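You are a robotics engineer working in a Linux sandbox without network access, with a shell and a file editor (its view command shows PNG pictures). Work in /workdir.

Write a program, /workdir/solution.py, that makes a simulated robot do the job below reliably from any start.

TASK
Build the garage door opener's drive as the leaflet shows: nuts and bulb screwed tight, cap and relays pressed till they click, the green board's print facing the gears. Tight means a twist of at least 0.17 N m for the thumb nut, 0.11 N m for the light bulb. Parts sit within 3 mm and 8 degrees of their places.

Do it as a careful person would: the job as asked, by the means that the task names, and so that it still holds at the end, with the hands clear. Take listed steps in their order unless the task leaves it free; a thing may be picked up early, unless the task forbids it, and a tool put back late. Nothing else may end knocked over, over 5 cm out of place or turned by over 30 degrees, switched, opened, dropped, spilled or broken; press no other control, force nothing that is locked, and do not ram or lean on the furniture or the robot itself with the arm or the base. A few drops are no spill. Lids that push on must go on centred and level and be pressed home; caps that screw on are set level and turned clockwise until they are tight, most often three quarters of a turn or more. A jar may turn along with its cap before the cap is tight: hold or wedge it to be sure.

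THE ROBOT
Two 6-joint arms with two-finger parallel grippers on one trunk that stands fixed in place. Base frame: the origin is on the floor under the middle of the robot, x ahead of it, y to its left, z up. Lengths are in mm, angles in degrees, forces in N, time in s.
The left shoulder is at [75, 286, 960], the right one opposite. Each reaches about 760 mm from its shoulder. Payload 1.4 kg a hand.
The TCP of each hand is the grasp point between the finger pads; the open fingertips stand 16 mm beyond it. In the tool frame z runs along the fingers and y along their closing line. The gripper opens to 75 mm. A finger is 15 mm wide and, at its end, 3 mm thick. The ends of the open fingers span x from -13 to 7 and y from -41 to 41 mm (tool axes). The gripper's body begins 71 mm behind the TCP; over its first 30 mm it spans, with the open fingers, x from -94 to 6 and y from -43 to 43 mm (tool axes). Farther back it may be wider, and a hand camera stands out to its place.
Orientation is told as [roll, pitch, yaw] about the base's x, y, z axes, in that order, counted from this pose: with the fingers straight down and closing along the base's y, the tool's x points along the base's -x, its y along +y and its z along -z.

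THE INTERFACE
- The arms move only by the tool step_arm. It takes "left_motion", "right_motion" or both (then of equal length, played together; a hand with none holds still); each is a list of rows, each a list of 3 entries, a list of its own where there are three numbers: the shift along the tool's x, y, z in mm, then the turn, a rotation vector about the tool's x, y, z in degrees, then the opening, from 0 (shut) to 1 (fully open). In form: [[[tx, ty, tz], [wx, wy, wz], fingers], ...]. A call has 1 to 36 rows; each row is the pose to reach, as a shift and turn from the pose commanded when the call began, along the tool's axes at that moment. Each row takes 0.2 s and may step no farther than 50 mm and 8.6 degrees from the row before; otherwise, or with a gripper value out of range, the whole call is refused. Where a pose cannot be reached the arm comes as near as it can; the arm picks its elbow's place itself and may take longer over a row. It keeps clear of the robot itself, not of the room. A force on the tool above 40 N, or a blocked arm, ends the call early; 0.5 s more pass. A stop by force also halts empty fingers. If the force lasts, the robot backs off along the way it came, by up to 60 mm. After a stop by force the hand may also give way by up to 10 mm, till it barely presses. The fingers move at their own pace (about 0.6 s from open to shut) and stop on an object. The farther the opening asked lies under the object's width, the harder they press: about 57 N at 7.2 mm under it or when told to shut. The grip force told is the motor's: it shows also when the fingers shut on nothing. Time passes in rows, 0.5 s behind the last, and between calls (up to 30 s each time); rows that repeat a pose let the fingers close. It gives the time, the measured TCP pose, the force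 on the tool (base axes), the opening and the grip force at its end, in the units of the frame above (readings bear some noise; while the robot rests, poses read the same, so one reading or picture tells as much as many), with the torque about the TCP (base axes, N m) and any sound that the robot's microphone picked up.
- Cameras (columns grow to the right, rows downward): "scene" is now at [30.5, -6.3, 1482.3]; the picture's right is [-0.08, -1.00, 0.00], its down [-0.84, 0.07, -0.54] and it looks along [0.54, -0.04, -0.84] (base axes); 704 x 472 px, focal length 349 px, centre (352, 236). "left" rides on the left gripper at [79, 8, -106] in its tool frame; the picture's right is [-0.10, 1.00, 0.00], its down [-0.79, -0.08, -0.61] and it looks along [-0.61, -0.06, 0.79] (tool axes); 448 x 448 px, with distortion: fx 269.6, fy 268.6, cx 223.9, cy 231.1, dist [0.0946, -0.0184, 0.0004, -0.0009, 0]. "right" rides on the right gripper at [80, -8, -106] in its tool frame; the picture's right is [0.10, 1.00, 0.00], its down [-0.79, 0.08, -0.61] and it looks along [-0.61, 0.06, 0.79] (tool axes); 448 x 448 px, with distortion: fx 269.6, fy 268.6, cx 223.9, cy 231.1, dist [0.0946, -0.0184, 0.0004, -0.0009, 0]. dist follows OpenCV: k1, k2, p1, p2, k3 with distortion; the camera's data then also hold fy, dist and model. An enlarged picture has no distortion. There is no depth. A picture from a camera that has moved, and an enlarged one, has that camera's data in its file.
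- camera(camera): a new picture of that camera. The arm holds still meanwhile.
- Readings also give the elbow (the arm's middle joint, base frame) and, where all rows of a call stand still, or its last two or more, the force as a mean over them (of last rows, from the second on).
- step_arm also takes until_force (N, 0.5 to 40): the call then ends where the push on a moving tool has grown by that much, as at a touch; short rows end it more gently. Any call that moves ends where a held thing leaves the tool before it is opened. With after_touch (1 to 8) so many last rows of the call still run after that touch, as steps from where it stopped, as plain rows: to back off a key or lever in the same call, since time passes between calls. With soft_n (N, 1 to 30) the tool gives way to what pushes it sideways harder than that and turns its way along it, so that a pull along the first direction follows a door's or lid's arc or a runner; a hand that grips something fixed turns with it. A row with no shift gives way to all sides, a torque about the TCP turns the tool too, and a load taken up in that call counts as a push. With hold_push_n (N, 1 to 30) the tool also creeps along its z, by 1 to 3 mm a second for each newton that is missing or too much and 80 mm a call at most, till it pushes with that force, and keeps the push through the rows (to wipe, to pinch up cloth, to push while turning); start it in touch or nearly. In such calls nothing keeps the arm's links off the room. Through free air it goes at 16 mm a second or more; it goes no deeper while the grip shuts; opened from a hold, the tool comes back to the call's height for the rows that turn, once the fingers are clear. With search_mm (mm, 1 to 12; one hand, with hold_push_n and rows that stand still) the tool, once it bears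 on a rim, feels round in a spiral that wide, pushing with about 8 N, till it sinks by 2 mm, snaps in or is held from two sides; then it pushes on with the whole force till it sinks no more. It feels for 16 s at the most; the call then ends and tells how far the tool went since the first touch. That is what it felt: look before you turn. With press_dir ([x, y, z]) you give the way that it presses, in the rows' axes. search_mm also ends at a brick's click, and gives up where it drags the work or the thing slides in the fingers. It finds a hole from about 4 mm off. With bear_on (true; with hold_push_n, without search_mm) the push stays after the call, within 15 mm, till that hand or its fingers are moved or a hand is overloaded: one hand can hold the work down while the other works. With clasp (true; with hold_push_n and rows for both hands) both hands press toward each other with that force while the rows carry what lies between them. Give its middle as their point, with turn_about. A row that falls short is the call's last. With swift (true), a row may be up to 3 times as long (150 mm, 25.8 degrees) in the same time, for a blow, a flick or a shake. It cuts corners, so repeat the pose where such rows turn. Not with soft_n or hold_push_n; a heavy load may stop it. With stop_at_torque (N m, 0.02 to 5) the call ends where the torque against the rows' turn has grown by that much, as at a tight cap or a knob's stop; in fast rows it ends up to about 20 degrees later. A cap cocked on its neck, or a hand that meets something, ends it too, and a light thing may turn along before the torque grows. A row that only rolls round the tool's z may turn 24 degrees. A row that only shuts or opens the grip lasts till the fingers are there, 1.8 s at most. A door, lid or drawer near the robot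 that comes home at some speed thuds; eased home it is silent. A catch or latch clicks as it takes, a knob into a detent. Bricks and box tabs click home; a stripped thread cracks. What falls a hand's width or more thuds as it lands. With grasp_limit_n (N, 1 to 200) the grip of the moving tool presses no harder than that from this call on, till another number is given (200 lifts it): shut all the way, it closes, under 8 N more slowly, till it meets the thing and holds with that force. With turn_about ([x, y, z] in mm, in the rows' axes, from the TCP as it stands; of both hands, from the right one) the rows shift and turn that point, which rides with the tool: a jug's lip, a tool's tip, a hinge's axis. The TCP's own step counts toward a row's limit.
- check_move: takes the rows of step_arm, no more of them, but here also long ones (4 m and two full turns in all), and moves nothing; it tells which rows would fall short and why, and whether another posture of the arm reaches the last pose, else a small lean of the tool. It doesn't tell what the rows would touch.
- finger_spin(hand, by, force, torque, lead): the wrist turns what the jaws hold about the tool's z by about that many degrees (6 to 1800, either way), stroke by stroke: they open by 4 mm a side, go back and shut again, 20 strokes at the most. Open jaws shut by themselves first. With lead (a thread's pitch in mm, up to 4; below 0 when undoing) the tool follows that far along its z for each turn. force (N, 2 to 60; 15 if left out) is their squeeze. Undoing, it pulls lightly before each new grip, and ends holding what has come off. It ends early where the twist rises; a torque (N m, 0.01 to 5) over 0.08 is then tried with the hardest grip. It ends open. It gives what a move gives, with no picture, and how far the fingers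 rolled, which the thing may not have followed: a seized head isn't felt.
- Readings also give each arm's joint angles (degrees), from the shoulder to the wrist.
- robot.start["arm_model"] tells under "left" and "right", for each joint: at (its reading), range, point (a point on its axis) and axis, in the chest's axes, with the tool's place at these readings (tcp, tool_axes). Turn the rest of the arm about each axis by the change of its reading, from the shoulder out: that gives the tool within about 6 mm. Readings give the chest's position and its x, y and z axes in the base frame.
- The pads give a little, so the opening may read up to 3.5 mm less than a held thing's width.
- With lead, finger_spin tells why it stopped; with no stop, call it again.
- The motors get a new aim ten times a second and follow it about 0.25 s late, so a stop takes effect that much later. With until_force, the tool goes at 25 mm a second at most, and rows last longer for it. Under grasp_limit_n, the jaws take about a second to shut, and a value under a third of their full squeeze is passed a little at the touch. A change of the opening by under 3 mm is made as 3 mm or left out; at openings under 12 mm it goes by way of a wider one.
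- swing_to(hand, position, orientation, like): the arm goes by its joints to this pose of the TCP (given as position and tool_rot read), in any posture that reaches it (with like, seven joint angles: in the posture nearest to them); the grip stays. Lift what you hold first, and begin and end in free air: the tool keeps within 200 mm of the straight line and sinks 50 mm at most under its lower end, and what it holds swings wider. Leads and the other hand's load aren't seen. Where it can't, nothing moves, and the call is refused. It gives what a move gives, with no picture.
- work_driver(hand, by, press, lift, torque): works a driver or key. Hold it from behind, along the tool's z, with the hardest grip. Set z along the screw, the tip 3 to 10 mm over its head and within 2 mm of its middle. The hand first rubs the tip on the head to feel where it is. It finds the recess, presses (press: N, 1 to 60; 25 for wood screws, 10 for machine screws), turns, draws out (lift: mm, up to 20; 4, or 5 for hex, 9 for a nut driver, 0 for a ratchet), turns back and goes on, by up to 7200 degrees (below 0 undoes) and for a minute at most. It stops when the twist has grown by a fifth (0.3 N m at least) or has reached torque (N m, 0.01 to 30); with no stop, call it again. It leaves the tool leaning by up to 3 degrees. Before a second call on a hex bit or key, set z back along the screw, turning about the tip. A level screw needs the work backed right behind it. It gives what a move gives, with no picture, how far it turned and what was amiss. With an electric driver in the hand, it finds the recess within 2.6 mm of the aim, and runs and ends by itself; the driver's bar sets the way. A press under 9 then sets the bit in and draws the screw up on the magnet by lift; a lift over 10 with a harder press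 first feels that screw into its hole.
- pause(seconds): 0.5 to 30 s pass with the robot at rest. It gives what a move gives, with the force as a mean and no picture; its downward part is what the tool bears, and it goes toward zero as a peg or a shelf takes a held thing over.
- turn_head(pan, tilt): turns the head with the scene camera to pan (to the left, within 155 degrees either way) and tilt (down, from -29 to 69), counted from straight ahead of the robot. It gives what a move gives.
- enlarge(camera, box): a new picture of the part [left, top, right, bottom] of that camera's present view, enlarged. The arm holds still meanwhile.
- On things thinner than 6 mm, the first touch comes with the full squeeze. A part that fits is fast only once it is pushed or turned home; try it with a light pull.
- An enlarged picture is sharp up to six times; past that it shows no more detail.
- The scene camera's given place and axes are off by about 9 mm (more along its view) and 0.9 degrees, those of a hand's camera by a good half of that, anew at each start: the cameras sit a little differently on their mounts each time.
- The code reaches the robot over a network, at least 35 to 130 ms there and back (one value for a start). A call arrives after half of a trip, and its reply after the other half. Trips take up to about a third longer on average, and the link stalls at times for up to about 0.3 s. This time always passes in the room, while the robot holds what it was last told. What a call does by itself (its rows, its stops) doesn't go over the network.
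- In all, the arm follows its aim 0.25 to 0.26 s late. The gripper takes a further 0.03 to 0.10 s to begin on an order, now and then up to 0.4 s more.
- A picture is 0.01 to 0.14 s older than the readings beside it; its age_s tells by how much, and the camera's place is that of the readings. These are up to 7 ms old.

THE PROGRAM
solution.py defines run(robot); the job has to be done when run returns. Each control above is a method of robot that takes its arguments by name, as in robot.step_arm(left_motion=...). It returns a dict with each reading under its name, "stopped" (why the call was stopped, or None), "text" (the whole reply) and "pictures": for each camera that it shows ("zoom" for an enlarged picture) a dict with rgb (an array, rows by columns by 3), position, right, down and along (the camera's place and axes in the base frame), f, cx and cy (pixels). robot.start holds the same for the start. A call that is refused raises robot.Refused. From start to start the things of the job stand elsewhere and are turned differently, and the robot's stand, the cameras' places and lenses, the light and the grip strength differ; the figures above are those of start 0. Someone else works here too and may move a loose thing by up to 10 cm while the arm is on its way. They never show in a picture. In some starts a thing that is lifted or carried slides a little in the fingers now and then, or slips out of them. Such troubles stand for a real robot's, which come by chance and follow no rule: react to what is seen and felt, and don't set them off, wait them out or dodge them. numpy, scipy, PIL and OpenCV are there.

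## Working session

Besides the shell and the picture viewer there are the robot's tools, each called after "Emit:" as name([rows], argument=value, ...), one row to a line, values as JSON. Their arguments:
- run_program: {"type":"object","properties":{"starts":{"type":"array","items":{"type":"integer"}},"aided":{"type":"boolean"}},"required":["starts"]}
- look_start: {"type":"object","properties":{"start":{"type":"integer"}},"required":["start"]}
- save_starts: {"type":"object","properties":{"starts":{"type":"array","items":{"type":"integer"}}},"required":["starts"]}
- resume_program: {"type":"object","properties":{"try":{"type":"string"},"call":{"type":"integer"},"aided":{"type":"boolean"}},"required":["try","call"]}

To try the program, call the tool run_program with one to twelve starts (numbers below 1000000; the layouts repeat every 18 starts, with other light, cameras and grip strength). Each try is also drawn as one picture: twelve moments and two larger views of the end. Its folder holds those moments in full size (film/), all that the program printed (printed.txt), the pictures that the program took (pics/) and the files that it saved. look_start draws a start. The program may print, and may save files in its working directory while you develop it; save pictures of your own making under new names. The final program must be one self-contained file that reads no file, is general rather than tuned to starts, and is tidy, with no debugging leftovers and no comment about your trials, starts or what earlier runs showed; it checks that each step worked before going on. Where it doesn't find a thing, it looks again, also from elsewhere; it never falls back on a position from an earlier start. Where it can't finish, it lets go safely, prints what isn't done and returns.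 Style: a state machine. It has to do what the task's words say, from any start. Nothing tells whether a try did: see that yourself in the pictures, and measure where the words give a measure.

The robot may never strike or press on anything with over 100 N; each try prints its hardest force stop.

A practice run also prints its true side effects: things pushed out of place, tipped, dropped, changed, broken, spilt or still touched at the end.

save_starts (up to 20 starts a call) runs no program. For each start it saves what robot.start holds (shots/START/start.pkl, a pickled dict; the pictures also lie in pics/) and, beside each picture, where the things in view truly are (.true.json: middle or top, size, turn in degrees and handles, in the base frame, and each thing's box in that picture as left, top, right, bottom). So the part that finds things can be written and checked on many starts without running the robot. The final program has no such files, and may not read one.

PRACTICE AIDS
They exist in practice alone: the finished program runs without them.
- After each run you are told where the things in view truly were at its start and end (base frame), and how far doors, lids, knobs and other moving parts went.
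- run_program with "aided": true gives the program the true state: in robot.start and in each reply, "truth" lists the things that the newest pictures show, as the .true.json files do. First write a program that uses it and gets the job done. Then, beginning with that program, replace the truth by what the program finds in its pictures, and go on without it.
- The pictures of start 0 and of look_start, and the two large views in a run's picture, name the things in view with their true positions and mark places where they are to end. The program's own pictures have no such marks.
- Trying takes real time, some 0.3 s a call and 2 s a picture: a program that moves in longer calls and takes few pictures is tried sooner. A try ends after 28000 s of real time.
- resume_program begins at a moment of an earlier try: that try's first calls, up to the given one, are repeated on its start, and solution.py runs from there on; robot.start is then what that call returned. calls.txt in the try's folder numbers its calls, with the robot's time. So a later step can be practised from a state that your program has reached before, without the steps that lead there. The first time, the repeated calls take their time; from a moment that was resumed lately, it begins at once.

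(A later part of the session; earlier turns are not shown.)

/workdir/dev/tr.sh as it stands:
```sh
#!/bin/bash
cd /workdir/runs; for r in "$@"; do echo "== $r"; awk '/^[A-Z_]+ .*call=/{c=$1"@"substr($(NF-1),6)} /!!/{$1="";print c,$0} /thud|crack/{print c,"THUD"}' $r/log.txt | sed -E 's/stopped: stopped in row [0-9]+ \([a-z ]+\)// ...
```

Emit:
run_program(starts=[36,37,38,39,40,41,42,43,44,45])

```text
start 36: the program ran to its end; ended at 2588 s after 1672 calls; force stops 0; side effects: none; picture: runs/021_start36/film.png
truly, at the start (base frame, mm): opener chassis middle [517.0, -11.0, 788.0], turned -117.0 degrees; flanged bushing middle [370.0, 202.0, 760.0], turned 38.0 degrees; flanged bushing middle [385.0, 343.0, 760.0], turned 45.0 degrees; drive shaft middle [564.0, 337.0, 804.0], turned -90.0 degrees; drive gear middle [444.0, 180.0, 766.0], turned 90.0 degrees; limit gear middle [363.0, 400.0, 751.0], turned 9.0 degrees; long spacer middle [564.0, 193.0, 787.0], turned -90.0 degrees; bearing plate middle [480.0, 305.0, 763.0], turned -90.0 degrees; chain sprocket middle [351.0, -424.0, 755.0], turned -4.0 degrees; start capacitor middle [592.0, -226.0, 786.0], turned -142.0 degrees; logic board middle [557.0, -317.0, 780.0], turned -95.0 degrees; thumb nut middle [391.0, -328.0, 759.0], turned 97.0 degrees; thumb nut middle [482.0, -254.0, 759.0], turned 25.0 degrees; shaft cap middle [578.0, -418.0, 759.0], turned 18.0 degrees; motor relay middle [364.0, -281.0, 762.0], turned -168.0 degrees; motor relay middle [439.0, -384.0, 762.0], turned 69.0 degrees
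truly, at the end (base frame, mm): opener chassis middle [517.0, -11.0, 788.0], turned -117.0 degrees; flanged bushing middle [532.0, 32.0, 818.0], turned 45.0 degrees; flanged bushing middle [532.0, 31.0, 761.0], turned 62.0 degrees; drive gear middle [532.0, 32.0, 794.0], turned 139.0 degrees; limit gear middle [491.0, 52.0, 791.0], turned -4.0 degrees; long spacer middle [513.0, -8.0, 782.0], turned -56.0 degrees; long spacer middle [553.0, 71.0, 782.0], turned -71.0 degrees; bearing plate middle [532.0, 31.0, 819.0], turned 64.0 degrees; chain sprocket middle [532.0, 32.0, 835.0], turned 105.0 degrees; start capacitor middle [459.0, -10.0, 782.0], turned 128.0 degrees; logic board middle [588.0, -19.0, 775.0], turned -117.0 degrees; thumb nut middle [513.0, -8.0, 829.0], turned 105.0 degrees; thumb nut middle [552.0, 71.0, 829.0], turned 1.0 degrees; shaft cap middle [532.0, 32.0, 851.0], turned 124.0 degrees; motor relay middle [438.0, -52.0, 771.0], turned -117.0 degrees; motor relay middle [423.0, -82.0, 771.0], turned -116.0 degrees
failed: [] troubles: 9

start 37: the program ran to its end; ended at 53 s after 40 calls; force stops 0; side effects: none; picture: runs/021_start37/film.png
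truly, at the start (base frame, mm): opener chassis middle [485.0, 142.0, 788.0], turned -86.0 degrees; flanged bushing middle [424.0, 328.0, 760.0], turned -88.0 degrees; flanged bushing middle [349.0, 367.0, 748.0], turned -70.0 degrees; drive shaft middle [587.0, 478.0, 804.0], turned -88.0 degrees; drive gear middle [508.0, 337.0, 766.0], turned -88.0 degrees; limit gear middle [398.0, 518.0, 759.0], turned 0.0 degrees; long spacer middle [589.0, 406.0, 787.0], turned -88.0 degrees; long spacer middle [592.0, 334.0, 787.0], turned -88.0 degrees; bearing plate middle [504.0, 443.0, 763.0], turned -88.0 degrees; chain sprocket middle [376.0, -199.0, 760.0], turned -67.0 degrees; start capacitor middle [543.0, -3.0, 765.0], turned -32.0 degrees; logic board middle [560.0, -155.0, 780.0], turned -90.0 degrees; thumb nut middle [607.0, -273.0, 750.0], turned -169.0 degrees; thumb nut middle [389.0, -122.0, 759.0], turned 94.0 degrees; shaft cap middle [488.0, -196.0, 759.0], turned 71.0 degrees; motor relay middle [441.0, -141.0, 762.0], turned -146.0 degrees
truly, at the end (base frame, mm): opener chassis middle [485.0, 142.0, 788.0], turned -86.0 degrees; flanged bushing middle [424.0, 328.0, 760.0], turned -88.0 degrees; flanged bushing middle [349.0, 367.0, 748.0], turned -70.0 degrees; drive shaft middle [587.0, 478.0, 804.0], turned -88.0 degrees; drive gear middle [508.0, 337.0, 766.0], turned -88.0 degrees; limit gear middle [398.0, 518.0, 759.0], turned 0.0 degrees; long spacer middle [589.0, 406.0, 787.0], turned -88.0 degrees; long spacer middle [592.0, 334.0, 787.0], turned -88.0 degrees; bearing plate middle [504.0, 443.0, 763.0], turned -88.0 degrees; chain sprocket middle [376.0, -199.0, 760.0], turned -67.0 degrees; start capacitor middle [543.0, -3.0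, 765.0], turned -32.0 degrees; logic board middle [560.0, -155.0, 780.0], turned -90.0 degrees; thumb nut middle [607.0, -273.0, 750.0], turned -169.0 degrees; thumb nut middle [389.0, -122.0, 759.0], turned 94.0 degrees; shaft cap middle [488.0, -196.0, 759.0], turned 71.0 degrees; motor relay middle [441.0, -141.0, 762.0], turned -146.0 degrees
failed: [] troubles: 1

start 38: the program ran to its end; ended at 2103 s after 1234 calls; force stops 0; side effects: none; picture: runs/021_start38/film.png
truly, at the start (base frame, mm): opener chassis middle [536.0, -65.0, 788.0], turned -92.0 degrees; flanged bushing middle [386.0, 163.0, 748.0], turned 28.0 degrees; flanged bushing middle [501.0, 249.0, 760.0], turned 134.0 degrees; drive shaft middle [634.0, 285.0, 804.0], turned -92.0 degrees; drive gear middle [545.0, 150.0, 766.0], turned -92.0 degrees; limit gear middle [493.0, 351.0, 751.0], turned 43.0 degrees; long spacer middle [631.0, 213.0, 787.0], turned -92.0 degrees; long spacer middle [629.0, 141.0, 787.0], turned -92.0 degrees; bearing plate middle [549.0, 256.0, 763.0], turned -92.0 degrees; chain sprocket middle [479.0, -440.0, 760.0], turned 99.0 degrees; logic board middle [610.0, -355.0, 780.0], turned -90.0 degrees; thumb nut middle [458.0, -231.0, 752.0], turned 2.0 degrees; thumb nut middle [416.0, -309.0, 759.0], turned -26.0 degrees; shaft cap middle [548.0, -202.0, 747.0], turned 180.0 degrees; motor relay middle [543.0, -449.0, 762.0], turned -91.0 degrees; motor relay middle [574.0, -379.0, 762.0], turned -91.0 degrees
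truly, at the end (base frame, mm): opener chassis middle [536.0, -65.0, 788.0], turned -92.0 degrees; flanged bushing middle [532.0, -20.0, 818.0], turned 148.0 degrees; drive shaft middle [532.0, -19.0, 801.0], turned -141.0 degrees; drive gear middle [532.0, -19.0, 794.0], turned -46.0 degrees; limit gear middle [486.0, -18.0, 791.0], turned -135.0 degrees; long spacer middle [535.0, 24.0, 782.0], turned -139.0 degrees; long spacer middle [531.0, -64.0, 782.0], turned -77.0 degrees; bearing plate middle [532.0, -20.0, 819.0], turned -92.0 degrees; chain sprocket middle [532.0, -19.0, 835.0], turned 110.0 degrees; start capacitor middle [483.0, -89.0, 782.0], turned -139.0 degrees; logic board middle [604.0, -43.0, 775.0], turned -92.0 degrees; thumb nut middle [531.0, -64.0, 829.0], turned -171.0 degrees; thumb nut middle [534.0, 24.0, 829.0], turned -60.0 degrees; shaft cap middle [532.0, -19.0, 851.0], turned -62.0 degrees; motor relay middle [481.0, -135.0, 771.0], turned -93.0 degrees; motor relay middle [479.0, -169.0, 771.0], turned -92.0 degrees
failed: [] troubles: 4

start 39: the program ran to its end; ended at 1875 s after 1097 calls; force stops 0; side effects: none; picture: runs/021_start39/film.png
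truly, at the start (base frame, mm): opener chassis middle [540.0, -20.0, 788.0], turned -90.0 degrees; flanged bushing middle [434.0, 173.0, 760.0], turned 24.0 degrees; flanged bushing middle [522.0, 401.0, 748.0], turned 74.0 degrees; drive shaft middle [610.0, 328.0, 804.0], turned -86.0 degrees; drive gear middle [536.0, 184.0, 766.0], turned -86.0 degrees; limit gear middle [427.0, 234.0, 763.0], turned -132.0 degrees; long spacer middle [615.0, 256.0, 787.0], turned -86.0 degrees; long spacer middle [620.0, 184.0, 787.0], turned -86.0 degrees; bearing plate middle [528.0, 290.0, 763.0], turned -86.0 degrees; chain sprocket middle [398.0, -407.0, 755.0], turned -135.0 degrees; start capacitor middle [589.0, -212.0, 786.0], turned 153.0 degrees; logic board middle [610.0, -305.0, 780.0], turned -90.0 degrees; thumb nut middle [446.0, -233.0, 759.0], turned -90.0 degrees; thumb nut middle [475.0, -311.0, 759.0], turned 146.0 degrees; shaft cap middle [491.0, -358.0, 759.0], turned -170.0 degrees; motor relay middle [394.0, -275.0, 756.0], turned 165.0 degrees
truly, at the end (base frame, mm): opener chassis middle [540.0, -20.0, 788.0], turned -90.0 degrees; flanged bushing middle [535.0, 26.0, 818.0], turned 1.0 degrees; flanged bushing middle [534.0, 26.0, 761.0], turned 1.0 degrees; drive shaft middle [534.0, 26.0, 801.0], turned -143.0 degrees; drive gear middle [534.0, 27.0, 794.0], turned -53.0 degrees; limit gear middle [488.0, 25.0, 791.0], turned 133.0 degrees; long spacer middle [535.0, 69.0, 782.0], turned -54.0 degrees; long spacer middle [535.0, -19.0, 782.0], turned -55.0 degrees; bearing plate middle [534.0, 26.0, 819.0], turned -90.0 degrees; chain sprocket middle [535.0, 26.0, 835.0], turned -149.0 degrees; start capacitor middle [488.0, -46.0, 782.0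], turned 139.0 degrees; logic board middle [608.0, 6.0, 775.0], turned -90.0 degrees; thumb nut middle [535.0, 69.0, 829.0], turned -116.0 degrees; thumb nut middle [535.0, -19.0, 829.0], turned 86.0 degrees; shaft cap middle [534.0, 26.0, 851.0], turned 176.0 degrees; motor relay middle [488.0, -126.0, 771.0], turned -89.0 degrees
failed: [] troubles: 4

start 40: the program ran to its end; ended at 1901 s after 1052 calls; force stops 0; side effects: none; picture: runs/021_start40/film.png
truly, at the start (base frame, mm): opener chassis middle [494.0, 92.0, 788.0], turned -99.0 degrees; flanged bushing middle [395.0, 302.0, 760.0], turned 167.0 degrees; flanged bushing middle [391.0, 490.0, 751.0], turned 131.0 degrees; drive shaft middle [586.0, 429.0, 804.0], turned -93.0 degrees; drive gear middle [524.0, 292.0, 766.0], turned 0.0 degrees; limit gear middle [427.0, 388.0, 763.0], turned -59.0 degrees; bearing plate middle [501.0, 401.0, 763.0], turned -93.0 degrees; chain sprocket middle [394.0, -327.0, 755.0], turned 112.0 degrees; start capacitor middle [625.0, -189.0, 775.0], turned -121.0 degrees; logic board middle [560.0, -205.0, 780.0], turned -90.0 degrees; thumb nut middle [349.0, -211.0, 750.0], turned 121.0 degrees; thumb nut middle [422.0, -262.0, 759.0], turned 126.0 degrees; shaft cap middle [530.0, -265.0, 759.0], turned -142.0 degrees; motor relay middle [459.0, -97.0, 762.0], turned 88.0 degrees; motor relay middle [492.0, -195.0, 762.0], turned -131.0 degrees; light bulb middle [662.0, -241.0, 759.0], turned 85.0 degrees
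truly, at the end (base frame, mm): opener chassis middle [494.0, 92.0, 788.0], turned -99.0 degrees; flanged bushing middle [496.0, 137.0, 761.0], turned 68.0 degrees; drive shaft middle [496.0, 137.0, 801.0], turned -175.0 degrees; drive gear middle [496.0, 137.0, 794.0], turned 71.0 degrees; limit gear middle [450.0, 144.0, 791.0], turned -21.0 degrees; long spacer middle [490.0, 94.0, 782.0], turned -102.0 degrees; long spacer middle [503.0, 181.0, 782.0], turned -132.0 degrees; bearing plate middle [495.0, 137.0, 819.0], turned 81.0 degrees; chain sprocket middle [496.0, 137.0, 835.0], turned -114.0 degrees; start capacitor middle [439.0, 75.0, 782.0], turned -163.0 degrees; logic board middle [565.0, 107.0, 775.0], turned -99.0 degrees; thumb nut middle [503.0, 181.0, 829.0], turned 27.0 degrees; thumb nut middle [490.0, 94.0, 829.0], turned 110.0 degrees; shaft cap middle [496.0, 137.0, 851.0], turned -62.0 degrees; motor relay middle [427.0, -5.0, 771.0], turned -98.0 degrees; motor relay middle [432.0, 29.0, 771.0], turned -99.0 degrees
failed: [] troubles: 1

start 41: the program ran to its end; ended at 2045 s after 1162 calls; force stops 0; side effects: none; picture: runs/021_start41/film.png
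truly, at the start (base frame, mm): opener chassis middle [519.0, -122.0, 788.0], turned -97.0 degrees; flanged bushing middle [421.0, 69.0, 760.0], turned 90.0 degrees; flanged bushing middle [530.0, 292.0, 748.0], turned 15.0 degrees; drive shaft middle [622.0, 233.0, 804.0], turned -92.0 degrees; drive gear middle [533.0, 98.0, 766.0], turned -92.0 degrees; limit gear middle [478.0, 233.0, 763.0], turned -98.0 degrees; long spacer middle [620.0, 161.0, 787.0], turned -92.0 degrees; long spacer middle [617.0, 89.0, 787.0], turned -92.0 degrees; bearing plate middle [537.0, 204.0, 763.0], turned -92.0 degrees; chain sprocket middle [427.0, -526.0, 756.0], turned 95.0 degrees; start capacitor middle [708.0, -381.0, 775.0], turned 61.0 degrees; logic board middle [614.0, -402.0, 780.0], turned -89.0 degrees; thumb nut middle [403.0, -339.0, 751.0], turned -20.0 degrees; thumb nut middle [504.0, -431.0, 759.0], turned -21.0 degrees; shaft cap middle [424.0, -422.0, 759.0], turned 128.0 degrees; motor relay middle [484.0, -362.0, 762.0], turned -103.0 degrees
truly, at the end (base frame, mm): opener chassis middle [519.0, -122.0, 788.0], turned -97.0 degrees; flanged bushing middle [519.0, -77.0, 818.0], turned -81.0 degrees; drive gear middle [518.0, -77.0, 794.0], turned -79.0 degrees; limit gear middle [473.0, -71.0, 791.0], turned -89.0 degrees; long spacer middle [524.0, -32.0, 782.0], turned -98.0 degrees; long spacer middle [514.0, -120.0, 782.0], turned -54.0 degrees; bearing plate middle [519.0, -77.0, 819.0], turned -96.0 degrees; chain sprocket middle [519.0, -77.0, 835.0], turned -176.0 degrees; start capacitor middle [464.0, -142.0, 782.0], turned 10.0 degrees; logic board middle [589.0, -104.0, 775.0], turned -97.0 degrees; thumb nut middle [514.0, -120.0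, 829.0], turned -113.0 degrees; thumb nut middle [524.0, -33.0, 829.0], turned -67.0 degrees; shaft cap middle [519.0, -76.0, 851.0], turned 137.0 degrees; motor relay middle [455.0, -221.0, 771.0], turned -96.0 degrees; motor relay middle [459.0, -187.0, 771.0], turned -96.0 degrees; light bulb middle [590.0, -30.0, 794.0], turned 121.0 degrees
failed: [] troubles: 0

start 42: the program ran to its end; ended at 2066 s after 1156 calls; force stops 0; side effects: none; picture: runs/021_start42/film.png
truly, at the start (base frame, mm): opener chassis middle [542.0, -19.0, 788.0], turned -84.0 degrees; flanged bushing middle [438.0, 165.0, 760.0], turned -94.0 degrees; flanged bushing middle [482.0, 326.0, 760.0], turned -48.0 degrees; drive shaft middle [614.0, 337.0, 804.0], turned -90.0 degrees; drive gear middle [530.0, 199.0, 766.0], turned -90.0 degrees; limit gear middle [417.0, 360.0, 763.0], turned 108.0 degrees; long spacer middle [614.0, 265.0, 787.0], turned -90.0 degrees; long spacer middle [614.0, 193.0, 787.0], turned -90.0 degrees; bearing plate middle [530.0, 305.0, 763.0], turned -90.0 degrees; chain sprocket middle [429.0, -401.0, 760.0], turned -168.0 degrees; start capacitor middle [710.0, -259.0, 757.0], turned -85.0 degrees; logic board middle [616.0, -296.0, 780.0], turned -85.0 degrees; thumb nut middle [432.0, -190.0, 750.0], turned 74.0 degrees; thumb nut middle [544.0, -234.0, 759.0], turned 56.0 degrees; shaft cap middle [487.0, -228.0, 759.0], turned -74.0 degrees; motor relay middle [427.0, -252.0, 762.0], turned 148.0 degrees
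truly, at the end (base frame, mm): opener chassis middle [542.0, -19.0, 788.0], turned -84.0 degrees; flanged bushing middle [533.0, 26.0, 761.0], turned -101.0 degrees; flanged bushing middle [533.0, 26.0, 830.0], turned -134.0 degrees; drive shaft middle [533.0, 26.0, 801.0], turned -143.0 degrees; drive gear middle [534.0, 27.0, 794.0], turned -42.0 degrees; limit gear middle [487.0, 21.0, 791.0], turned 107.0 degrees; long spacer middle [529.0, 69.0, 782.0], turned -114.0 degrees; long spacer middle [537.0, -18.0, 782.0], turned -39.0 degrees; bearing plate middle [534.0, 25.0, 819.0], turned -84.0 degrees; chain sprocket middle [428.0, -401.0, 760.0], turned -168.0 degrees; start capacitor middle [493.0, -49.0, 782.0], turned 47.0 degrees; logic board middle [607.0, 13.0, 775.0], turned -84.0 degrees; thumb nut middle [432.0, -190.0, 750.0], turned 74.0 degrees; thumb nut middle [544.0, -234.0, 759.0], turned 56.0 degrees; shaft cap middle [486.0, -228.0, 759.0], turned -74.0 degrees; motor relay middle [498.0, -95.0, 771.0], turned -85.0 degrees
failed: ['upper bushing'] troubles: 9

start 43: the program ran to its end; ended at 1720 s after 1057 calls; force stops 0; side effects: none; picture: runs/021_start43/film.png
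truly, at the start (base frame, mm): opener chassis middle [491.0, -119.0, 788.0], turned -119.0 degrees; flanged bushing middle [421.0, 70.0, 760.0], turned 164.0 degrees; flanged bushing middle [418.0, 182.0, 760.0], turned -121.0 degrees; drive shaft middle [614.0, 237.0, 804.0], turned -90.0 degrees; drive gear middle [530.0, 99.0, 766.0], turned -90.0 degrees; limit gear middle [488.0, 301.0, 751.0], turned 171.0 degrees; long spacer middle [614.0, 165.0, 787.0], turned -90.0 degrees; long spacer middle [614.0, 93.0, 787.0], turned -90.0 degrees; bearing plate middle [530.0, 205.0, 763.0], turned -90.0 degrees; chain sprocket middle [435.0, -422.0, 760.0], turned -102.0 degrees; start capacitor middle [669.0, -282.0, 775.0], turned -152.0 degrees; logic board middle [610.0, -405.0, 780.0], turned -90.0 degrees; thumb nut middle [488.0, -308.0, 759.0], turned -180.0 degrees; thumb nut middle [546.0, -310.0, 759.0], turned 4.0 degrees; shaft cap middle [539.0, -450.0, 759.0], turned -28.0 degrees; motor relay middle [439.0, -505.0, 762.0], turned -117.0 degrees
truly, at the end (base frame, mm): opener chassis middle [491.0, -119.0, 788.0], turned -119.0 degrees; flanged bushing middle [508.0, -77.0, 818.0], turned -119.0 degrees; drive gear middle [508.0, -77.0, 794.0], turned -75.0 degrees; limit gear middle [468.0, -55.0, 791.0], turned -162.0 degrees; long spacer middle [530.0, -39.0, 782.0], turned -88.0 degrees; long spacer middle [487.0, -115.0, 782.0], turned -89.0 degrees; bearing plate middle [508.0, -76.0, 819.0], turned -119.0 degrees; chain sprocket middle [508.0, -77.0, 835.0], turned -64.0 degrees; start capacitor middle [433.0, -117.0, 782.0], turned 148.0 degrees; logic board middle [562.0, -131.0, 775.0], turned -119.0 degrees; thumb nut middle [530.0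, -39.0, 829.0], turned -123.0 degrees; thumb nut middle [487.0, -115.0, 829.0], turned -18.0 degrees; shaft cap middle [509.0, -77.0, 851.0], turned -42.0 degrees; motor relay middle [394.0, -186.0, 771.0], turned -119.0 degrees; motor relay middle [410.0, -156.0, 771.0], turned -119.0 degrees; light bulb middle [591.0, -62.0, 803.0], turned -44.0 degrees
failed: ['bulb'] troubles: 10

start 44: the program ran to its end; ended at 1930 s after 1077 calls; force stops 0; side effects: none; picture: runs/021_start44/film.png
truly, at the start (base frame, mm): opener chassis middle [499.0, -76.0, 788.0], turned -94.0 degrees; flanged bushing middle [392.0, 211.0, 751.0], turned -137.0 degrees; flanged bushing middle [464.0, 175.0, 760.0], turned 137.0 degrees; drive shaft middle [614.0, 287.0, 804.0], turned -90.0 degrees; drive gear middle [530.0, 149.0, 766.0], turned -90.0 degrees; limit gear middle [468.0, 344.0, 756.0], turned -30.0 degrees; long spacer middle [614.0, 215.0, 787.0], turned -90.0 degrees; long spacer middle [614.0, 143.0, 787.0], turned -90.0 degrees; bearing plate middle [530.0, 255.0, 763.0], turned -90.0 degrees; chain sprocket middle [450.0, -464.0, 760.0], turned -11.0 degrees; start capacitor middle [712.0, -278.0, 757.0], turned -87.0 degrees; logic board middle [610.0, -355.0, 780.0], turned -90.0 degrees; thumb nut middle [490.0, -290.0, 759.0], turned -97.0 degrees; thumb nut middle [573.0, -303.0, 759.0], turned -19.0 degrees; shaft cap middle [440.0, -400.0, 759.0], turned -95.0 degrees; motor relay middle [578.0, -247.0, 762.0], turned 103.0 degrees
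truly, at the end (base frame, mm): opener chassis middle [499.0, -76.0, 788.0], turned -94.0 degrees; flanged bushing middle [497.0, -31.0, 818.0], turned 38.0 degrees; flanged bushing middle [497.0, -31.0, 761.0], turned -169.0 degrees; drive shaft middle [497.0, -30.0, 801.0], turned -146.0 degrees; drive gear middle [497.0, -30.0, 794.0], turned -39.0 degrees; limit gear middle [450.0, -27.0, 791.0], turned -92.0 degrees; long spacer middle [501.0, 13.0, 782.0], turned -124.0 degrees; long spacer middle [494.0, -75.0, 782.0], turned -78.0 degrees; bearing plate middle [497.0, -31.0, 819.0], turned -94.0 degrees; chain sprocket middle [497.0, -31.0, 835.0], turned 36.0 degrees; start capacitor middle [446.0, -98.0, 782.0], turned 10.0 degrees; logic board middle [568.0, -56.0, 775.0], turned -94.0 degrees; thumb nut middle [494.0, -75.0, 829.0], turned 144.0 degrees; thumb nut middle [500.0, 13.0, 829.0], turned -80.0 degrees; shaft cap middle [497.0, -30.0, 851.0], turned -144.0 degrees; motor relay middle [440.0, -178.0, 771.0], turned -94.0 degrees
failed: [] troubles: 0

start 45: the program ran to its end; ended at 1291 s after 726 calls; force stops 0; side effects: none; picture: runs/021_start45/film.png
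truly, at the start (base frame, mm): opener chassis middle [465.0, 167.0, 788.0], turned -4.0 degrees; flanged bushing middle [385.0, 331.0, 760.0], turned -97.0 degrees; flanged bushing middle [414.0, 420.0, 760.0], turned 30.0 degrees; drive shaft middle [570.0, 486.0, 804.0], turned -89.0 degrees; drive gear middle [514.0, 321.0, 766.0], turned 73.0 degrees; limit gear middle [602.0, 554.0, 751.0], turned -8.0 degrees; long spacer middle [571.0, 414.0, 787.0], turned -89.0 degrees; long spacer middle [573.0, 342.0, 787.0], turned -89.0 degrees; bearing plate middle [486.0, 452.0, 763.0], turned -89.0 degrees; chain sprocket middle [465.0, -274.0, 760.0], turned 47.0 degrees; start capacitor middle [598.0, -95.0, 786.0], turned -133.0 degrees; logic board middle [569.0, -167.0, 780.0], turned -86.0 degrees; thumb nut middle [428.0, -184.0, 759.0], turned -63.0 degrees; thumb nut middle [354.0, -107.0, 750.0], turned -150.0 degrees; shaft cap middle [523.0, -104.0, 759.0], turned -3.0 degrees; motor relay middle [411.0, -103.0, 762.0], turned 9.0 degrees
truly, at the end (base frame, mm): opener chassis middle [465.0, 168.0, 788.0], turned -5.0 degrees; flanged bushing middle [385.0, 331.0, 760.0], turned -97.0 degrees; flanged bushing middle [414.0, 420.0, 760.0], turned 30.0 degrees; drive shaft middle [570.0, 486.0, 804.0], turned -89.0 degrees; drive gear middle [514.0, 321.0, 766.0], turned 73.0 degrees; limit gear middle [602.0, 554.0, 751.0], turned -8.0 degrees; long spacer middle [571.0, 414.0, 787.0], turned -89.0 degrees; long spacer middle [573.0, 342.0, 787.0], turned -89.0 degrees; bearing plate middle [486.0, 452.0, 763.0], turned -89.0 degrees; chain sprocket middle [465.0, -274.0, 760.0], turned 47.0 degrees; start capacitor middle [487.0, 114.0, 782.0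], turned -138.0 degrees; logic board middle [469.0, -105.0, 755.0], turned -145.0 degrees; thumb nut middle [428.0, -184.0, 759.0], turned -63.0 degrees; thumb nut middle [354.0, -107.0, 750.0], turned -150.0 degrees; shaft cap middle [523.0, -104.0, 759.0], turned -3.0 degrees; motor relay middle [443.0, -229.0, 762.0], turned -142.0 degrees
failed: ['lower bushing', 'board', 'first relay', 'second relay'] troubles: 38
```

```bash
cd /workdir/runs; ../dev/tr.sh 021_start*
```

```text
== 021_start36
VERIFY@336  plate: the part is not to be seen in its place
INSERT@379  plate: the right arm has fallen short
INSERT@420  plate: the part does not go in
SET_DOWN@481  plate: the part has been put down to be taken anew
GRASP@500  plate: the fingers did not close on the part
GRASP@534  plate: the fingers did not close on the part
GRASP@561  plate: the fingers did not close on the part
GRASP@591  plate: the fingers did not close on the part
SET_DOWN@1256  board: the part has been put down to be taken anew
== 021_start37
CALIBRATE@29  setting up: the left camera finds neither its fingers nor the chassis
== 021_start38
GRASP@64  lower bushing: the left arm was : the held thing left the tool
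VERIFY@371  upper bushing: the part does not sit in its place
VERIFY@411  upper bushing: the part does not sit in its place
GRASP@950  first relay: the fingers did not close on the part
== 021_start39
HANDOVER@816  first relay: the fingers did not close on the part
HANDOVER@834  first relay: the fingers did not close on the part
HANDOVER@853  first relay: the fingers did not close on the part
SET_DOWN@870  first relay: the part has been put down to be taken anew
== 021_start40
VERIFY@338  upper bushing: the part does not sit in its place
== 021_start41
== 021_start42
VERIFY@366  upper bushing: the part does not sit in its place
VERIFY@405  upper bushing: the part does not sit in its place
APPROACH@417  upper bushing: the part is no longer where it was
APPROACH@474  upper bushing: no hand can take the part
SEARCH@481  upper bushing: the part is not to be seen
SEARCH@550  upper bushing: the part is not to be seen
APPROACH@667  upper bushing: no hand can take the part
SEARCH@674  upper bushing: the part is not to be seen
SEARCH@742  upper bushing: the part is not to be seen
== 021_start43
STUDY@167  drive gear: the part is not where it seemed to be
SCREW@1032  bulb: no hand can turn the part
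SCREW@1035  bulb: no hand can turn the part
SCREW@1038  bulb: no hand can turn the part
SCREW@1041  bulb: no hand can turn the part
SCREW@1044  bulb: no hand can turn the part
SCREW@1047  bulb: no hand can turn the part
SCREW@1050  bulb: no hand can turn the part
SCREW@1053  bulb: no hand can turn the part
SCREW@1056  bulb: no hand can turn the part
== 021_start44
== 021_start45
STUDY@49  lower bushing: the part is not where it seemed to be
APPROACH@69  lower bushing: the part is no longer where it was
STUDY@76  lower bushing: the part is not where it seemed to be
STUDY@87  lower bushing: the part is not where it seemed to be
STUDY@98  lower bushing: the part is not where it seemed to be
APPROACH@118  lower bushing: no hand can take the part
STUDY@123  lower bushing: the part is not where it seemed to be
STUDY@134  lower bushing: the part is not where it seemed to be
STUDY@145  lower bushing: the part is not where it seemed to be
HANDOVER@172  board: the other hand does not see the part
HANDOVER@180  board: the other hand does not see the part
HANDOVER@188  board: the other hand does not see the part
SET_DOWN@195  board: the part has been put down to be taken anew
GRASP@218  board: the fingers did not close on the part
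GRASP@236  board: the fingers did not close on the part
GRASP@254  board: the fingers did not close on the part
GRASP@277  board: the fingers did not close on the part
APPROACH@290  board: the part is no longer where it was
HANDOVER@351  first relay: the other hand does not see the part
HANDOVER@359  first relay: the other hand does not see the part
HANDOVER@367  first relay: the other hand does not see the part
SET_DOWN@374  first relay: the part has been put down to be taken anew
HANDOVER@398  first relay: the fingers did not close on the part
HANDOVER@414  first relay: the fingers did not close on the part
SET_DOWN@428  first relay: the part has been put down to be taken anew
APPROACH@441  first relay: the part is no longer where it was
APPROACH@452  first relay: the part is no longer where it was
HANDOVER@476  second relay: the fingers did not close on the part
HANDOVER@491  second relay: the fingers did not close on the part
HANDOVER@506  second relay: the fingers did not close on the part
SET_DOWN@520  second relay: the part has been put down to be taken anew
HANDOVER@543  second relay: the fingers did not close on the part
HANDOVER@559  second relay: the fingers did not close on the part
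SET_DOWN@576  second relay: the part has been put down to be taken anew
HANDOVER@600  second relay: the other hand does not see the part
HANDOVER@608  second relay: the other hand does not see the part
VERIFY@677  bulb: the part has not screwed home
VERIFY@697  bulb: the part has not screwed home
```

```bash
cd /workdir; cat src/e_arm.py src/g_hand.py
```

```text
# ---------------------------------------------------------------------------------------------
# Arms: geometry, what the pictures teach about the hand's true place, and soft, sticky joints
# ---------------------------------------------------------------------------------------------
JOINTS = [0, 1, 3, 4, 5, 6]                                   # of the seven readings
STRAIGHT = np.array([0, 0, 0, 0, 90, 0])
LEAST_BEND = 17.0                                             # with a straighter elbow, friction reads as a great force
TRUNK = 205.0                                                 # how near the wrist may come to the robot's middle
STIFFNESS = np.array([80.0, 80, 80, 18, 14, 8]) * DEG         # N m for each degree
FRICTION = np.array([0.25, 0.72, 0.25, 0.25, 0.2, 0.25])      # degrees by which a moving joint trails


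class Linkage:
    """Where an arm's joint readings put its tool, and the other way round. Works on arrays."""

    def __init__(self, start, side):
        model = start['arm_model'][side]
        chest = pose(np.array(start['chest axes']).T, start['chest position'])
        self.mirror = np.where([1, 0, 0, 0, 1, 1], -np.sign(model['axis'][0][2]), 1)
        point, q = apply(chest, model['point']), self.angles(model['at'])
        self.limits = np.sort([self.angles(ends) for ends in np.transpose(model['range'])], 0)
        self.base = np.r_[point[0, :2], point[1, 2]]
        self.shoulder = norm(point[1] - self.base)
        self.upper, self.fore = norm(point[3] - point[1]), norm(point[4] - point[3])
        self.kink = q[1] + q[2] - angle(point[4] - point[3], EZ)
        self.wrist = (point[5] - point[4]) @ turns(2, -q[0]) @ turns(1, q[1:4].sum()) @ EZ
        self.tcp = apply(inv(self.hub(q)), apply(chest, model['tcp']))

    def angles(self, readings):
        """The six joint angles, counted the same way round on both arms."""
        return (np.array(readings)[JOINTS] - STRAIGHT) * self.mirror + STRAIGHT

    def joint_places(self, q):
        """The shoulder, the elbow and the two wrist joints."""
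        pitch = np.cumsum(q[..., 1:4], -1) - (0, self.kink, 0)
        links = np.array([self.upper, self.fore, self.wrist])
        zero = np.zeros_like(q[..., :1])
        out = self.shoulder + np.cumsum(np.concatenate([zero, links * np.sin(pitch * DEG)], -1), -1)
        up = np.cumsum(np.concatenate([zero, links * np.cos(pitch * DEG)], -1), -1)
        return self.base + np.stack([out * np.cos(q[..., :1] * DEG), -out * np.sin(q[..., :1] * DEG), up], -1)

    def hub(self, q):
        R = turns(2, -q[..., 0]) @ turns(1, q[..., 1:4].sum(-1) - 180) @ turns(0, q[..., 4] - 90)
        return pose(R @ turns(2, q[..., 5]) @ FINGERS_DOWN, self.joint_places(q)[..., 3, :])

    def forward(self, q):
        return self.hub(q) @ pose(at=self.tcp)

    def inverse(self, T):
        """The joint angles for tool poses. The elbow stays a little bent; far out of reach it is not a number."""
        hub = (T @ pose(at=-self.tcp))[..., :3, 3] - self.base
        bearing = heading(hub)
        M = turns(2, -bearing) @ T[..., :3, :3] @ FINGERS_DOWN
        pitch = 180 + np.arctan2(M[..., 0, 2], M[..., 2, 2]) / DEG
        out = norm(hub[..., :2]) - self.shoulder - self.wrist * np.sin(pitch * DEG)
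        up = hub[..., 2] - self.wrist * np.cos(pitch * DEG)
        cosine = (out ** 2 + up ** 2 - self.upper ** 2 - self.fore ** 2) / (2 * self.upper * self.fore)
        bend = np.arccos(np.where(abs(cosine) < 1.1, np.clip(cosine, -1, np.cos(LEAST_BEND * DEG)), np.nan))
        lift = np.arctan2(out, up) - np.arctan2(self.fore * np.sin(bend), self.upper + self.fore * np.cos(bend))
        lift, elbow = lift / DEG, bend / DEG + self.kink
        return np.stack([-bearing, lift, elbow, pitch - lift - elbow, 90 - np.arcsin(M[..., 1, 2].clip(-1, 1)) / DEG,
                         np.arctan2(M[..., 1, 0], M[..., 1, 1]) / DEG], -1)

    def slack(self, q):
        """About how many degrees a posture is from a joint's end, a straight or folded elbow, a folded wrist, or the
        robot's trunk."""
        low, high = self.limits + [(0, 0, self.kink + LEAST_BEND + 2, 0, 10, 0), (0, 0, -24, 0, -10, 0)]
        trunk = (norm(self.joint_places(q)[..., 2:, :2]).min(-1) - TRUNK) / 3
        return np.nan_to_num(np.minimum(np.minimum(q - low, high - q).min(-1), trunk), nan=-99)

    def jacobian(self, q):
        """The tool's nudge for a degree of each joint, in columns."""
        return difference(self.forward(q + 0.01 * np.eye(6)), self.forward(q)).T / 0.01


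class Calibration:
    """Where the fingers truly are: joint offsets, a nudge of the base and one of the tool, fitted to sightings,
    and what is left over near the newest one."""
    DOUBT = np.r_[1.5, 1.5, 1.5, 3, 3, 3, 12, 12, 12, 1, 1, 4, 4, 4, 1, 1, 1]
    NOISE = spread(1.2, 0.3)
    PIVOT = np.array([500.0, 0, 800])

    def __init__(self, linkage):
        self.linkage = linkage
        self.errors = np.zeros(len(self.DOUBT))
        self.sightings = []
        self.near, self.rest = np.zeros(6), np.zeros(6)

    def nudges(self, errors):
        return turned(pose(at=errors[6:9]), np.r_[errors[9:11], 0], self.PIVOT), pose(rot(errors[14:]), errors[11:14])

    def modelled(self, q, errors):
        base, tool = self.nudges(errors)
        return base @ self.linkage.forward(q + errors[:6]) @ tool

    def leftover(self, q):
        return self.rest * np.exp(-0.5 * (norm(q - self.near)[..., None] / 30) ** 2)

    def tool(self, q):
        return self.modelled(q + self.leftover(q), self.errors)

    def modelled_joints(self, T):
        base, tool = self.nudges(self.errors)
        return self.linkage.inverse(inv(base) @ T @ inv(tool)) - self.errors[:6]

    def joints(self, T):
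        q = self.modelled_joints(T)
        return q - self.leftover(q)

    def learn(self, q, T, information):
        """Takes in that the tool was seen at T while the joints read q."""
        weight = information - information @ np.linalg.solve(information + self.NOISE, information)
        self.sightings = [s for s in self.sightings if norm(s[0] - q) > 8][-60:] + [(q, T, weight)]
        Q, seen, W = map(np.array, zip(*self.sightings))
        for _ in range(3):
            here = self.modelled(Q, self.errors)
            miss = difference(seen, here)
            trials = self.errors + 0.01 * np.eye(len(self.errors))
            J = np.stack([difference(self.modelled(Q, trial), here) for trial in trials], -1) / 0.01
            trust = 1 / (1 + np.einsum('ni,nij,nj->n', miss, W, miss) / 30)
            JW = np.swapaxes(J, 1, 2) @ W * (trust / trust.max())[:, None, None]
            self.errors += np.linalg.solve((JW @ J).sum(0) + np.diag(self.DOUBT ** -2),
                                           (JW @ miss[..., None]).sum(0)[:, 0] - self.errors / self.DOUBT ** 2)
        here = self.modelled(q, self.errors)
        local = np.linalg.solve(information + self.NOISE, information @ difference(T, here))
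        self.near, self.rest = q, np.nan_to_num(self.modelled_joints(nudged(here, local)) - q)
# ---------------------------------------------------------------------------------------------
# A hand: it moves by joint aims that make up for friction, and pushes by aiming past its place
# ---------------------------------------------------------------------------------------------
class Hand:
    ROW_SHIFT, ROW_TURN, ROWS = 46.0, 8.0, 36

    def __init__(self, robot, side):
        self.robot, self.side = robot, side
        self.linkage = Linkage(robot.start, side)
        self.calibration = Calibration(self.linkage)
        self.opening, self.squeeze = 1.0, 200
        self.sag = np.zeros(6)
        self.sounds, self.held, self.retreat = '', None, None
        self.note(robot.start)
        self.aim = None
        self.lens = robot.start['pictures'][side]
        self.mount = inv(self.read_pose) @ View(self.lens).T
        outward = 1 if side == 'left' else -1
        self.home = pose(aim(40 * outward, 0), (190, 510 * outward, 960))

    def note(self, reply):
        self.reply = reply
        self.read_pose = pose(from_rpy(reply[self.side + '_tool_rot']), reply[self.side + '_position'])
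        q = self.linkage.angles(reply[self.side + '_joint angles'])
        miss = difference(self.read_pose, self.linkage.forward(q))
        self.q = q + np.clip(np.linalg.lstsq(self.linkage.jacobian(q), miss, rcond=1e-4)[0], -0.5, 0.5)
        self.gap = reply[self.side + '_finger_gap']
        self.sounds += ' '.join(line for line in reply['text'].splitlines() if 'sound' in line or 'heard' in line)

    @property
    def tool(self):
        return self.calibration.tool(self.q)

    def joints(self, T):
        return self.calibration.joints(T)

    # Moving

    def swing(self, T):
        """Goes by the robot's own means to a pose as the joints read it, which makes the aim known."""
        self.note(self.robot.swing_to(hand=self.side, position=T[:3, 3].tolist(),
                                      orientation=[float(a) for a in to_rpy(T[:3, :3])]))
        self.aim = self.linkage.inverse(T)

    def play(self, aims, **options):
        """Sends joint aims as rows, with more rows between them where a step would be too long."""
        if self.aim is None:
            self.swing(self.read_pose)
        aims = np.r_[[self.aim], aims]
        poses = self.linkage.forward(aims)
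        steps = difference(poses[1:], poses[:-1])
        parts = np.ceil(np.maximum(norm(steps[:, :3]) / self.ROW_SHIFT, norm(steps[:, 3:]) / self.ROW_TURN) + 1e-6)
        aims = np.concatenate([np.linspace(a, b, int(n) + 1)[1:] for a, b, n in zip(aims, aims[1:], parts)])
        for batch in np.array_split(aims, (len(aims) - 1) // self.ROWS + 1):
            relative = inv(self.linkage.forward(self.aim)) @ self.linkage.forward(batch)
            rows = [[T[:3, 3].tolist(), rotvec(T).tolist(), self.opening] for T in relative]
            self.note(self.robot.step_arm(**{self.side + '_motion': rows}, **options))
            self.aim = batch[-1]
            if self.reply['stopped']:
                self.aim = None
                raise Trouble(f'the {self.side} arm was stopped: {self.reply["stopped"]}')

    def turn(self, aims, torque):
        """Turns what the fingers hold, and tells whether it resisted with that torque. It may slip in them."""
        try:
            self.play(aims, stop_at_torque=torque)
        except Trouble:
            if 'torque' not in self.reply['stopped'] and 'left the tool' not in self.reply['stopped']:
                raise
        return 'torque' in (self.reply['stopped'] or '')

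    def trail(self, path):
        """The aims that drag the sticky joints along a path of joint angles."""
        lead = np.zeros(6) if self.aim is None else np.clip(self.aim - self.q - self.sag, -FRICTION, FRICTION)
        aims = []
        for q, step in zip(path, np.diff(np.r_[[self.q], path], axis=0)):
            lead = np.clip(lead + 4 * step, -FRICTION, FRICTION)
            aims.append(q + lead + self.sag)
        return np.array(aims)

    def paced(self, path, pace):
        """One posture for each row along a path, starting and ending gently; pace is mm a row at most."""
        path = np.r_[[self.q], path]
        poses = self.linkage.forward(path)
        steps = difference(poses[1:], poses[:-1])
        lengths = [norm(steps[:, :3]), 5.5 * norm(steps[:, 3:]), 4 * abs(np.diff(path, axis=0)).max(1)]
        way = np.r_[0, np.cumsum(np.max(lengths, 0) + 1e-6)]
        speed = np.ones(int(way[-1] / pace) + 4)
        speed = np.minimum(speed, np.minimum(np.arange(len(speed)) + 1, np.arange(len(speed), 0, -1) * 0.7 - 0.4) / 3)
        done = np.cumsum(speed) / speed.sum() * way[-1]
        return np.stack([np.interp(done, way, column) for column in path.T], -1)

    def follow(self, path, pace=38, within=1.6):
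        """Goes along a path of postures, and makes sure that it has arrived within so many degrees."""
        if not np.isfinite(path).all():
            raise Trouble(f'the {self.side} arm cannot reach that far')
        self.play(self.trail(self.paced(path, pace)))
        debug_follow(self, path[-1])
        if abs(self.q - path[-1]).max() > within:
            self.swing(self.read_pose)
            if abs(self.q - path[-1]).max() > within + 2:
                raise Trouble(f'the {self.side} arm has fallen short')

    def line(self, T, start=None):
        """The postures along the straight way to a pose."""
        start = self.tool if start is None else start
        return self.joints(np.array([nudged(start, t * difference(T, start)) for t in np.linspace(0, 1, 9)[1:]]))

    def glide(self, T, pace=20):
        """Goes straight to a pose in free air, and learns from where it comes to rest."""
        path = self.line(T)
        self.follow(path, pace)
        self.sag = np.clip(self.sag + 0.3 * (path[-1] - self.q), -1, 1)

    def settle(self, T, within=0.9):
        """Corrects the joints that have stuck short of a pose."""
        goal = self.joints(T)
        if norm(difference(T, self.tool)[:3]) > within and np.isfinite(goal).all():
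            miss = goal - self.q
            pulling = np.sign(miss) == np.sign(self.aim - self.q - self.sag)
            aims = np.where(pulling, self.aim + miss, goal + self.sag + np.sign(miss) * FRICTION)
            self.play([np.where(abs(miss) > 0.1, aims, self.aim)])

    def relax(self):
        """Takes off any push."""
        if self.aim is None:
            self.swing(self.read_pose)
        elif abs(self.aim - self.q - self.sag).max() > 1:
            self.play(np.linspace(self.aim, self.q + self.sag, 4)[1:])

    def back_off(self):
        """Goes straight back to where it last was free, or as far that way as it reaches."""
        if self.retreat is not None:
            self.relax()
            path, self.retreat = self.line(self.retreat), None
            path = path[np.isfinite(path).all(1)]
            if len(path):
                self.follow(path, 14, within=3)

    def pushing(self, q, point, force):
        """How far the aim must lie past the posture q to push down with a force at a point."""
        J = self.linkage.jacobian(q)
        torque = cross(point - self.calibration.tool(q)[:3, 3], -force * EZ) / 1000
        return (-force * J[2] / 1000 / DEG + J[3:].T @ torque) / STIFFNESS

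    def bear_down(self, poses, point, force):
        """Goes through these poses at the height where the tool is, while it pushes down at a point."""
        path = self.joints(shifted(poses, (self.tool[2, 3] - poses[0, 2, 3]) * EZ))
        if not np.isfinite(path).all():
            path = np.tile(self.q, (len(poses), 1))
        lead = np.clip(4 * np.diff(np.r_[path[:1], path], axis=0), -FRICTION, FRICTION)
        aims = path + lead + self.sag + self.pushing(self.q, point, force)
        self.play([(self.aim + aims[0]) / 2, *aims])

    def hears_click(self, T, point, most):
        """Pushes down at a point from about this pose, ever harder, till something clicks or slips, or up to a force."""
        for force in range(7, most + 1, 5):
            if 'snap' in self.sounds or 'click' in self.sounds or norm((self.tool - T)[:2, 3]) > 5:
                break
            self.bear_down(np.array([T] * 4), point, force)
            debug('press', force, (self.tool - T)[:3, 3], self.sounds, self.reply[self.side + '_contact_force'])
        return 'snap' in self.sounds or 'click' in self.sounds

    # The fingers

    def set_gap(self, gap, **options):
        self.opening = float(np.clip(gap / FULLY_OPEN, 0, 1))
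        self.note(self.robot.step_arm(**{self.side + '_motion': [[[0, 0, 0], [0, 0, 0], self.opening]]}, **options))

    def grip(self, squeeze, width):
        """Shuts the fingers, and checks by their gap that they hold something of this width."""
        self.set_gap(0, **({} if squeeze == self.squeeze else dict(grasp_limit_n=squeeze)))
        self.squeeze = squeeze
        if self.gap > width + 1:
            self.note(self.robot.pause(seconds=1))
        if not max(width - 7, 0.3) < self.gap < width + 3:
            raise Trouble('the fingers did not close on the part')

    @property
    def twist(self):
        """The torque with which the hand turns something clockwise."""
        return self.reply[self.side + '_torque'][2]

    def spheres(self):
        return hand_spheres(self.gap)

    # The camera

    def look(self, point=None, radius=0.0):
        """A picture of all the camera sees, or of so much around a point."""
        size = np.array(self.lens['rgb'].shape[1::-1])
        box = [0, 0, *map(int, size)]
        if point is not None:
            local = apply(inv(self.tool @ self.mount), point + radius * np.r_[np.eye(3), -np.eye(3)])
            uv = local[:, :2] / np.maximum(local[:, 2:], 20)
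            square = np.minimum(np.sum(uv ** 2, 1, keepdims=True), 1.5)
            k1, k2 = self.lens['dist'][:2] if 'dist' in self.lens else (0, 0)
            box = zoom_box(uv * (1 + k1 * square + k2 * square ** 2) * self.lens['f'] + (self.lens['cx'], self.lens['cy']), size)
        view = View(self.robot.enlarge(camera=self.side, box=box)['pictures']['zoom'], steady=False)
        view.T = self.tool @ self.mount
        return view

    def look_around(self, point=None, radius=0.0, wood=None):
        """A picture in which to look for parts as in the scene camera's, with the fingers masked."""
        view = self.look(point, radius)
        view.steady, view.wood, view.free = True, wood, 1 - view.silhouette(*self.in_the_way()[0], 3)
        return view

    def in_the_way(self):
        return [(finger_solids(self.gap), self.tool)]

    def find_fingers(self):
        """Learns how the camera sits on the hand, from the open fingers' outline."""
        view = self.look()
        match = search(finger_outline(), [self.tool], view, spread(6, 0.5), 55, reaches=(20, 14, 10, 7, 5, 3))[0]
        debug(self.side, 'fingers', round(match.score, 2), difference(inv(match.X) @ view.T, self.mount))
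        if match.score > 0.65:
            self.mount = inv(match.X) @ view.T
        return match.score > 0.65

    def look_at(self, kind, X, margin):
        return self.look(apply(X, kind.middle), np.hypot(kind.width, kind.height) / 2 + margin)

    def sight(self, kind, view, X, others, shift=3.0, turn=4.0, rivals=()):
        """Fits a part that is about at X, or else in a rival pose. Rivals come in groups: their poses, how
        far they may be tilted, and a bonus to their score."""
        middle, others = apply(X, kind.middle), others + self.in_the_way()
        matches = []
        for poses, tilt, bonus in [([X], turn, 0), *rivals]:
            stiffness = recentred(spread(shift, (tilt, tilt, max(tilt, turn))), X[:3, 3] - middle)
            match = kind.sightings(poses, view, stiffness, 2.5 * shift * view.scale(middle), others)[0]
            matches.append((match.evidence + bonus * match.count ** 0.5, match))
        match = max(matches, key=lambda entry: entry[0])[1]
        debug_sight(self, kind, view, match, X)
        return match

    def take_bearings(self, world, doubt=4.0):
        """Learns from the chassis where the hand truly is. Tells whether enough of it was to be seen."""
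        view, chassis = self.look(), world.chassis.X
        others = self.in_the_way() + [(thing.shape, thing.X) for thing in [*world.placed.values(), *world.loose]]
        others += [(self.held.shape, self.tool @ self.held.X)] if self.held else []
        for doubt in (doubt, max(15.0, 1.5 * doubt)):
            match = search(CHASSIS, [chassis], view, spread(doubt, doubt / 4), 3 * doubt, others, turning=True)[0]
            match = fit(CHASSIS, match.X, [view], match.X, spread(doubt, doubt / 4), (5, 3, 3), others)
            debug_bearings(self, view, match, difference(chassis @ inv(match.X) @ self.tool, self.tool))
            if match.count < 90:
                break
            if match.score > 0.45:
                self.set_right(chassis @ inv(match.X), match)
                return True
        return False

    def set_right(self, move, match):
        """Takes in that the tool is truly where this move takes it, as far as that match can tell."""
        self.calibration.learn(self.q, move @ self.tool, recentred(match.information, self.tool[:3, 3] - match.X[:3, 3]))
```

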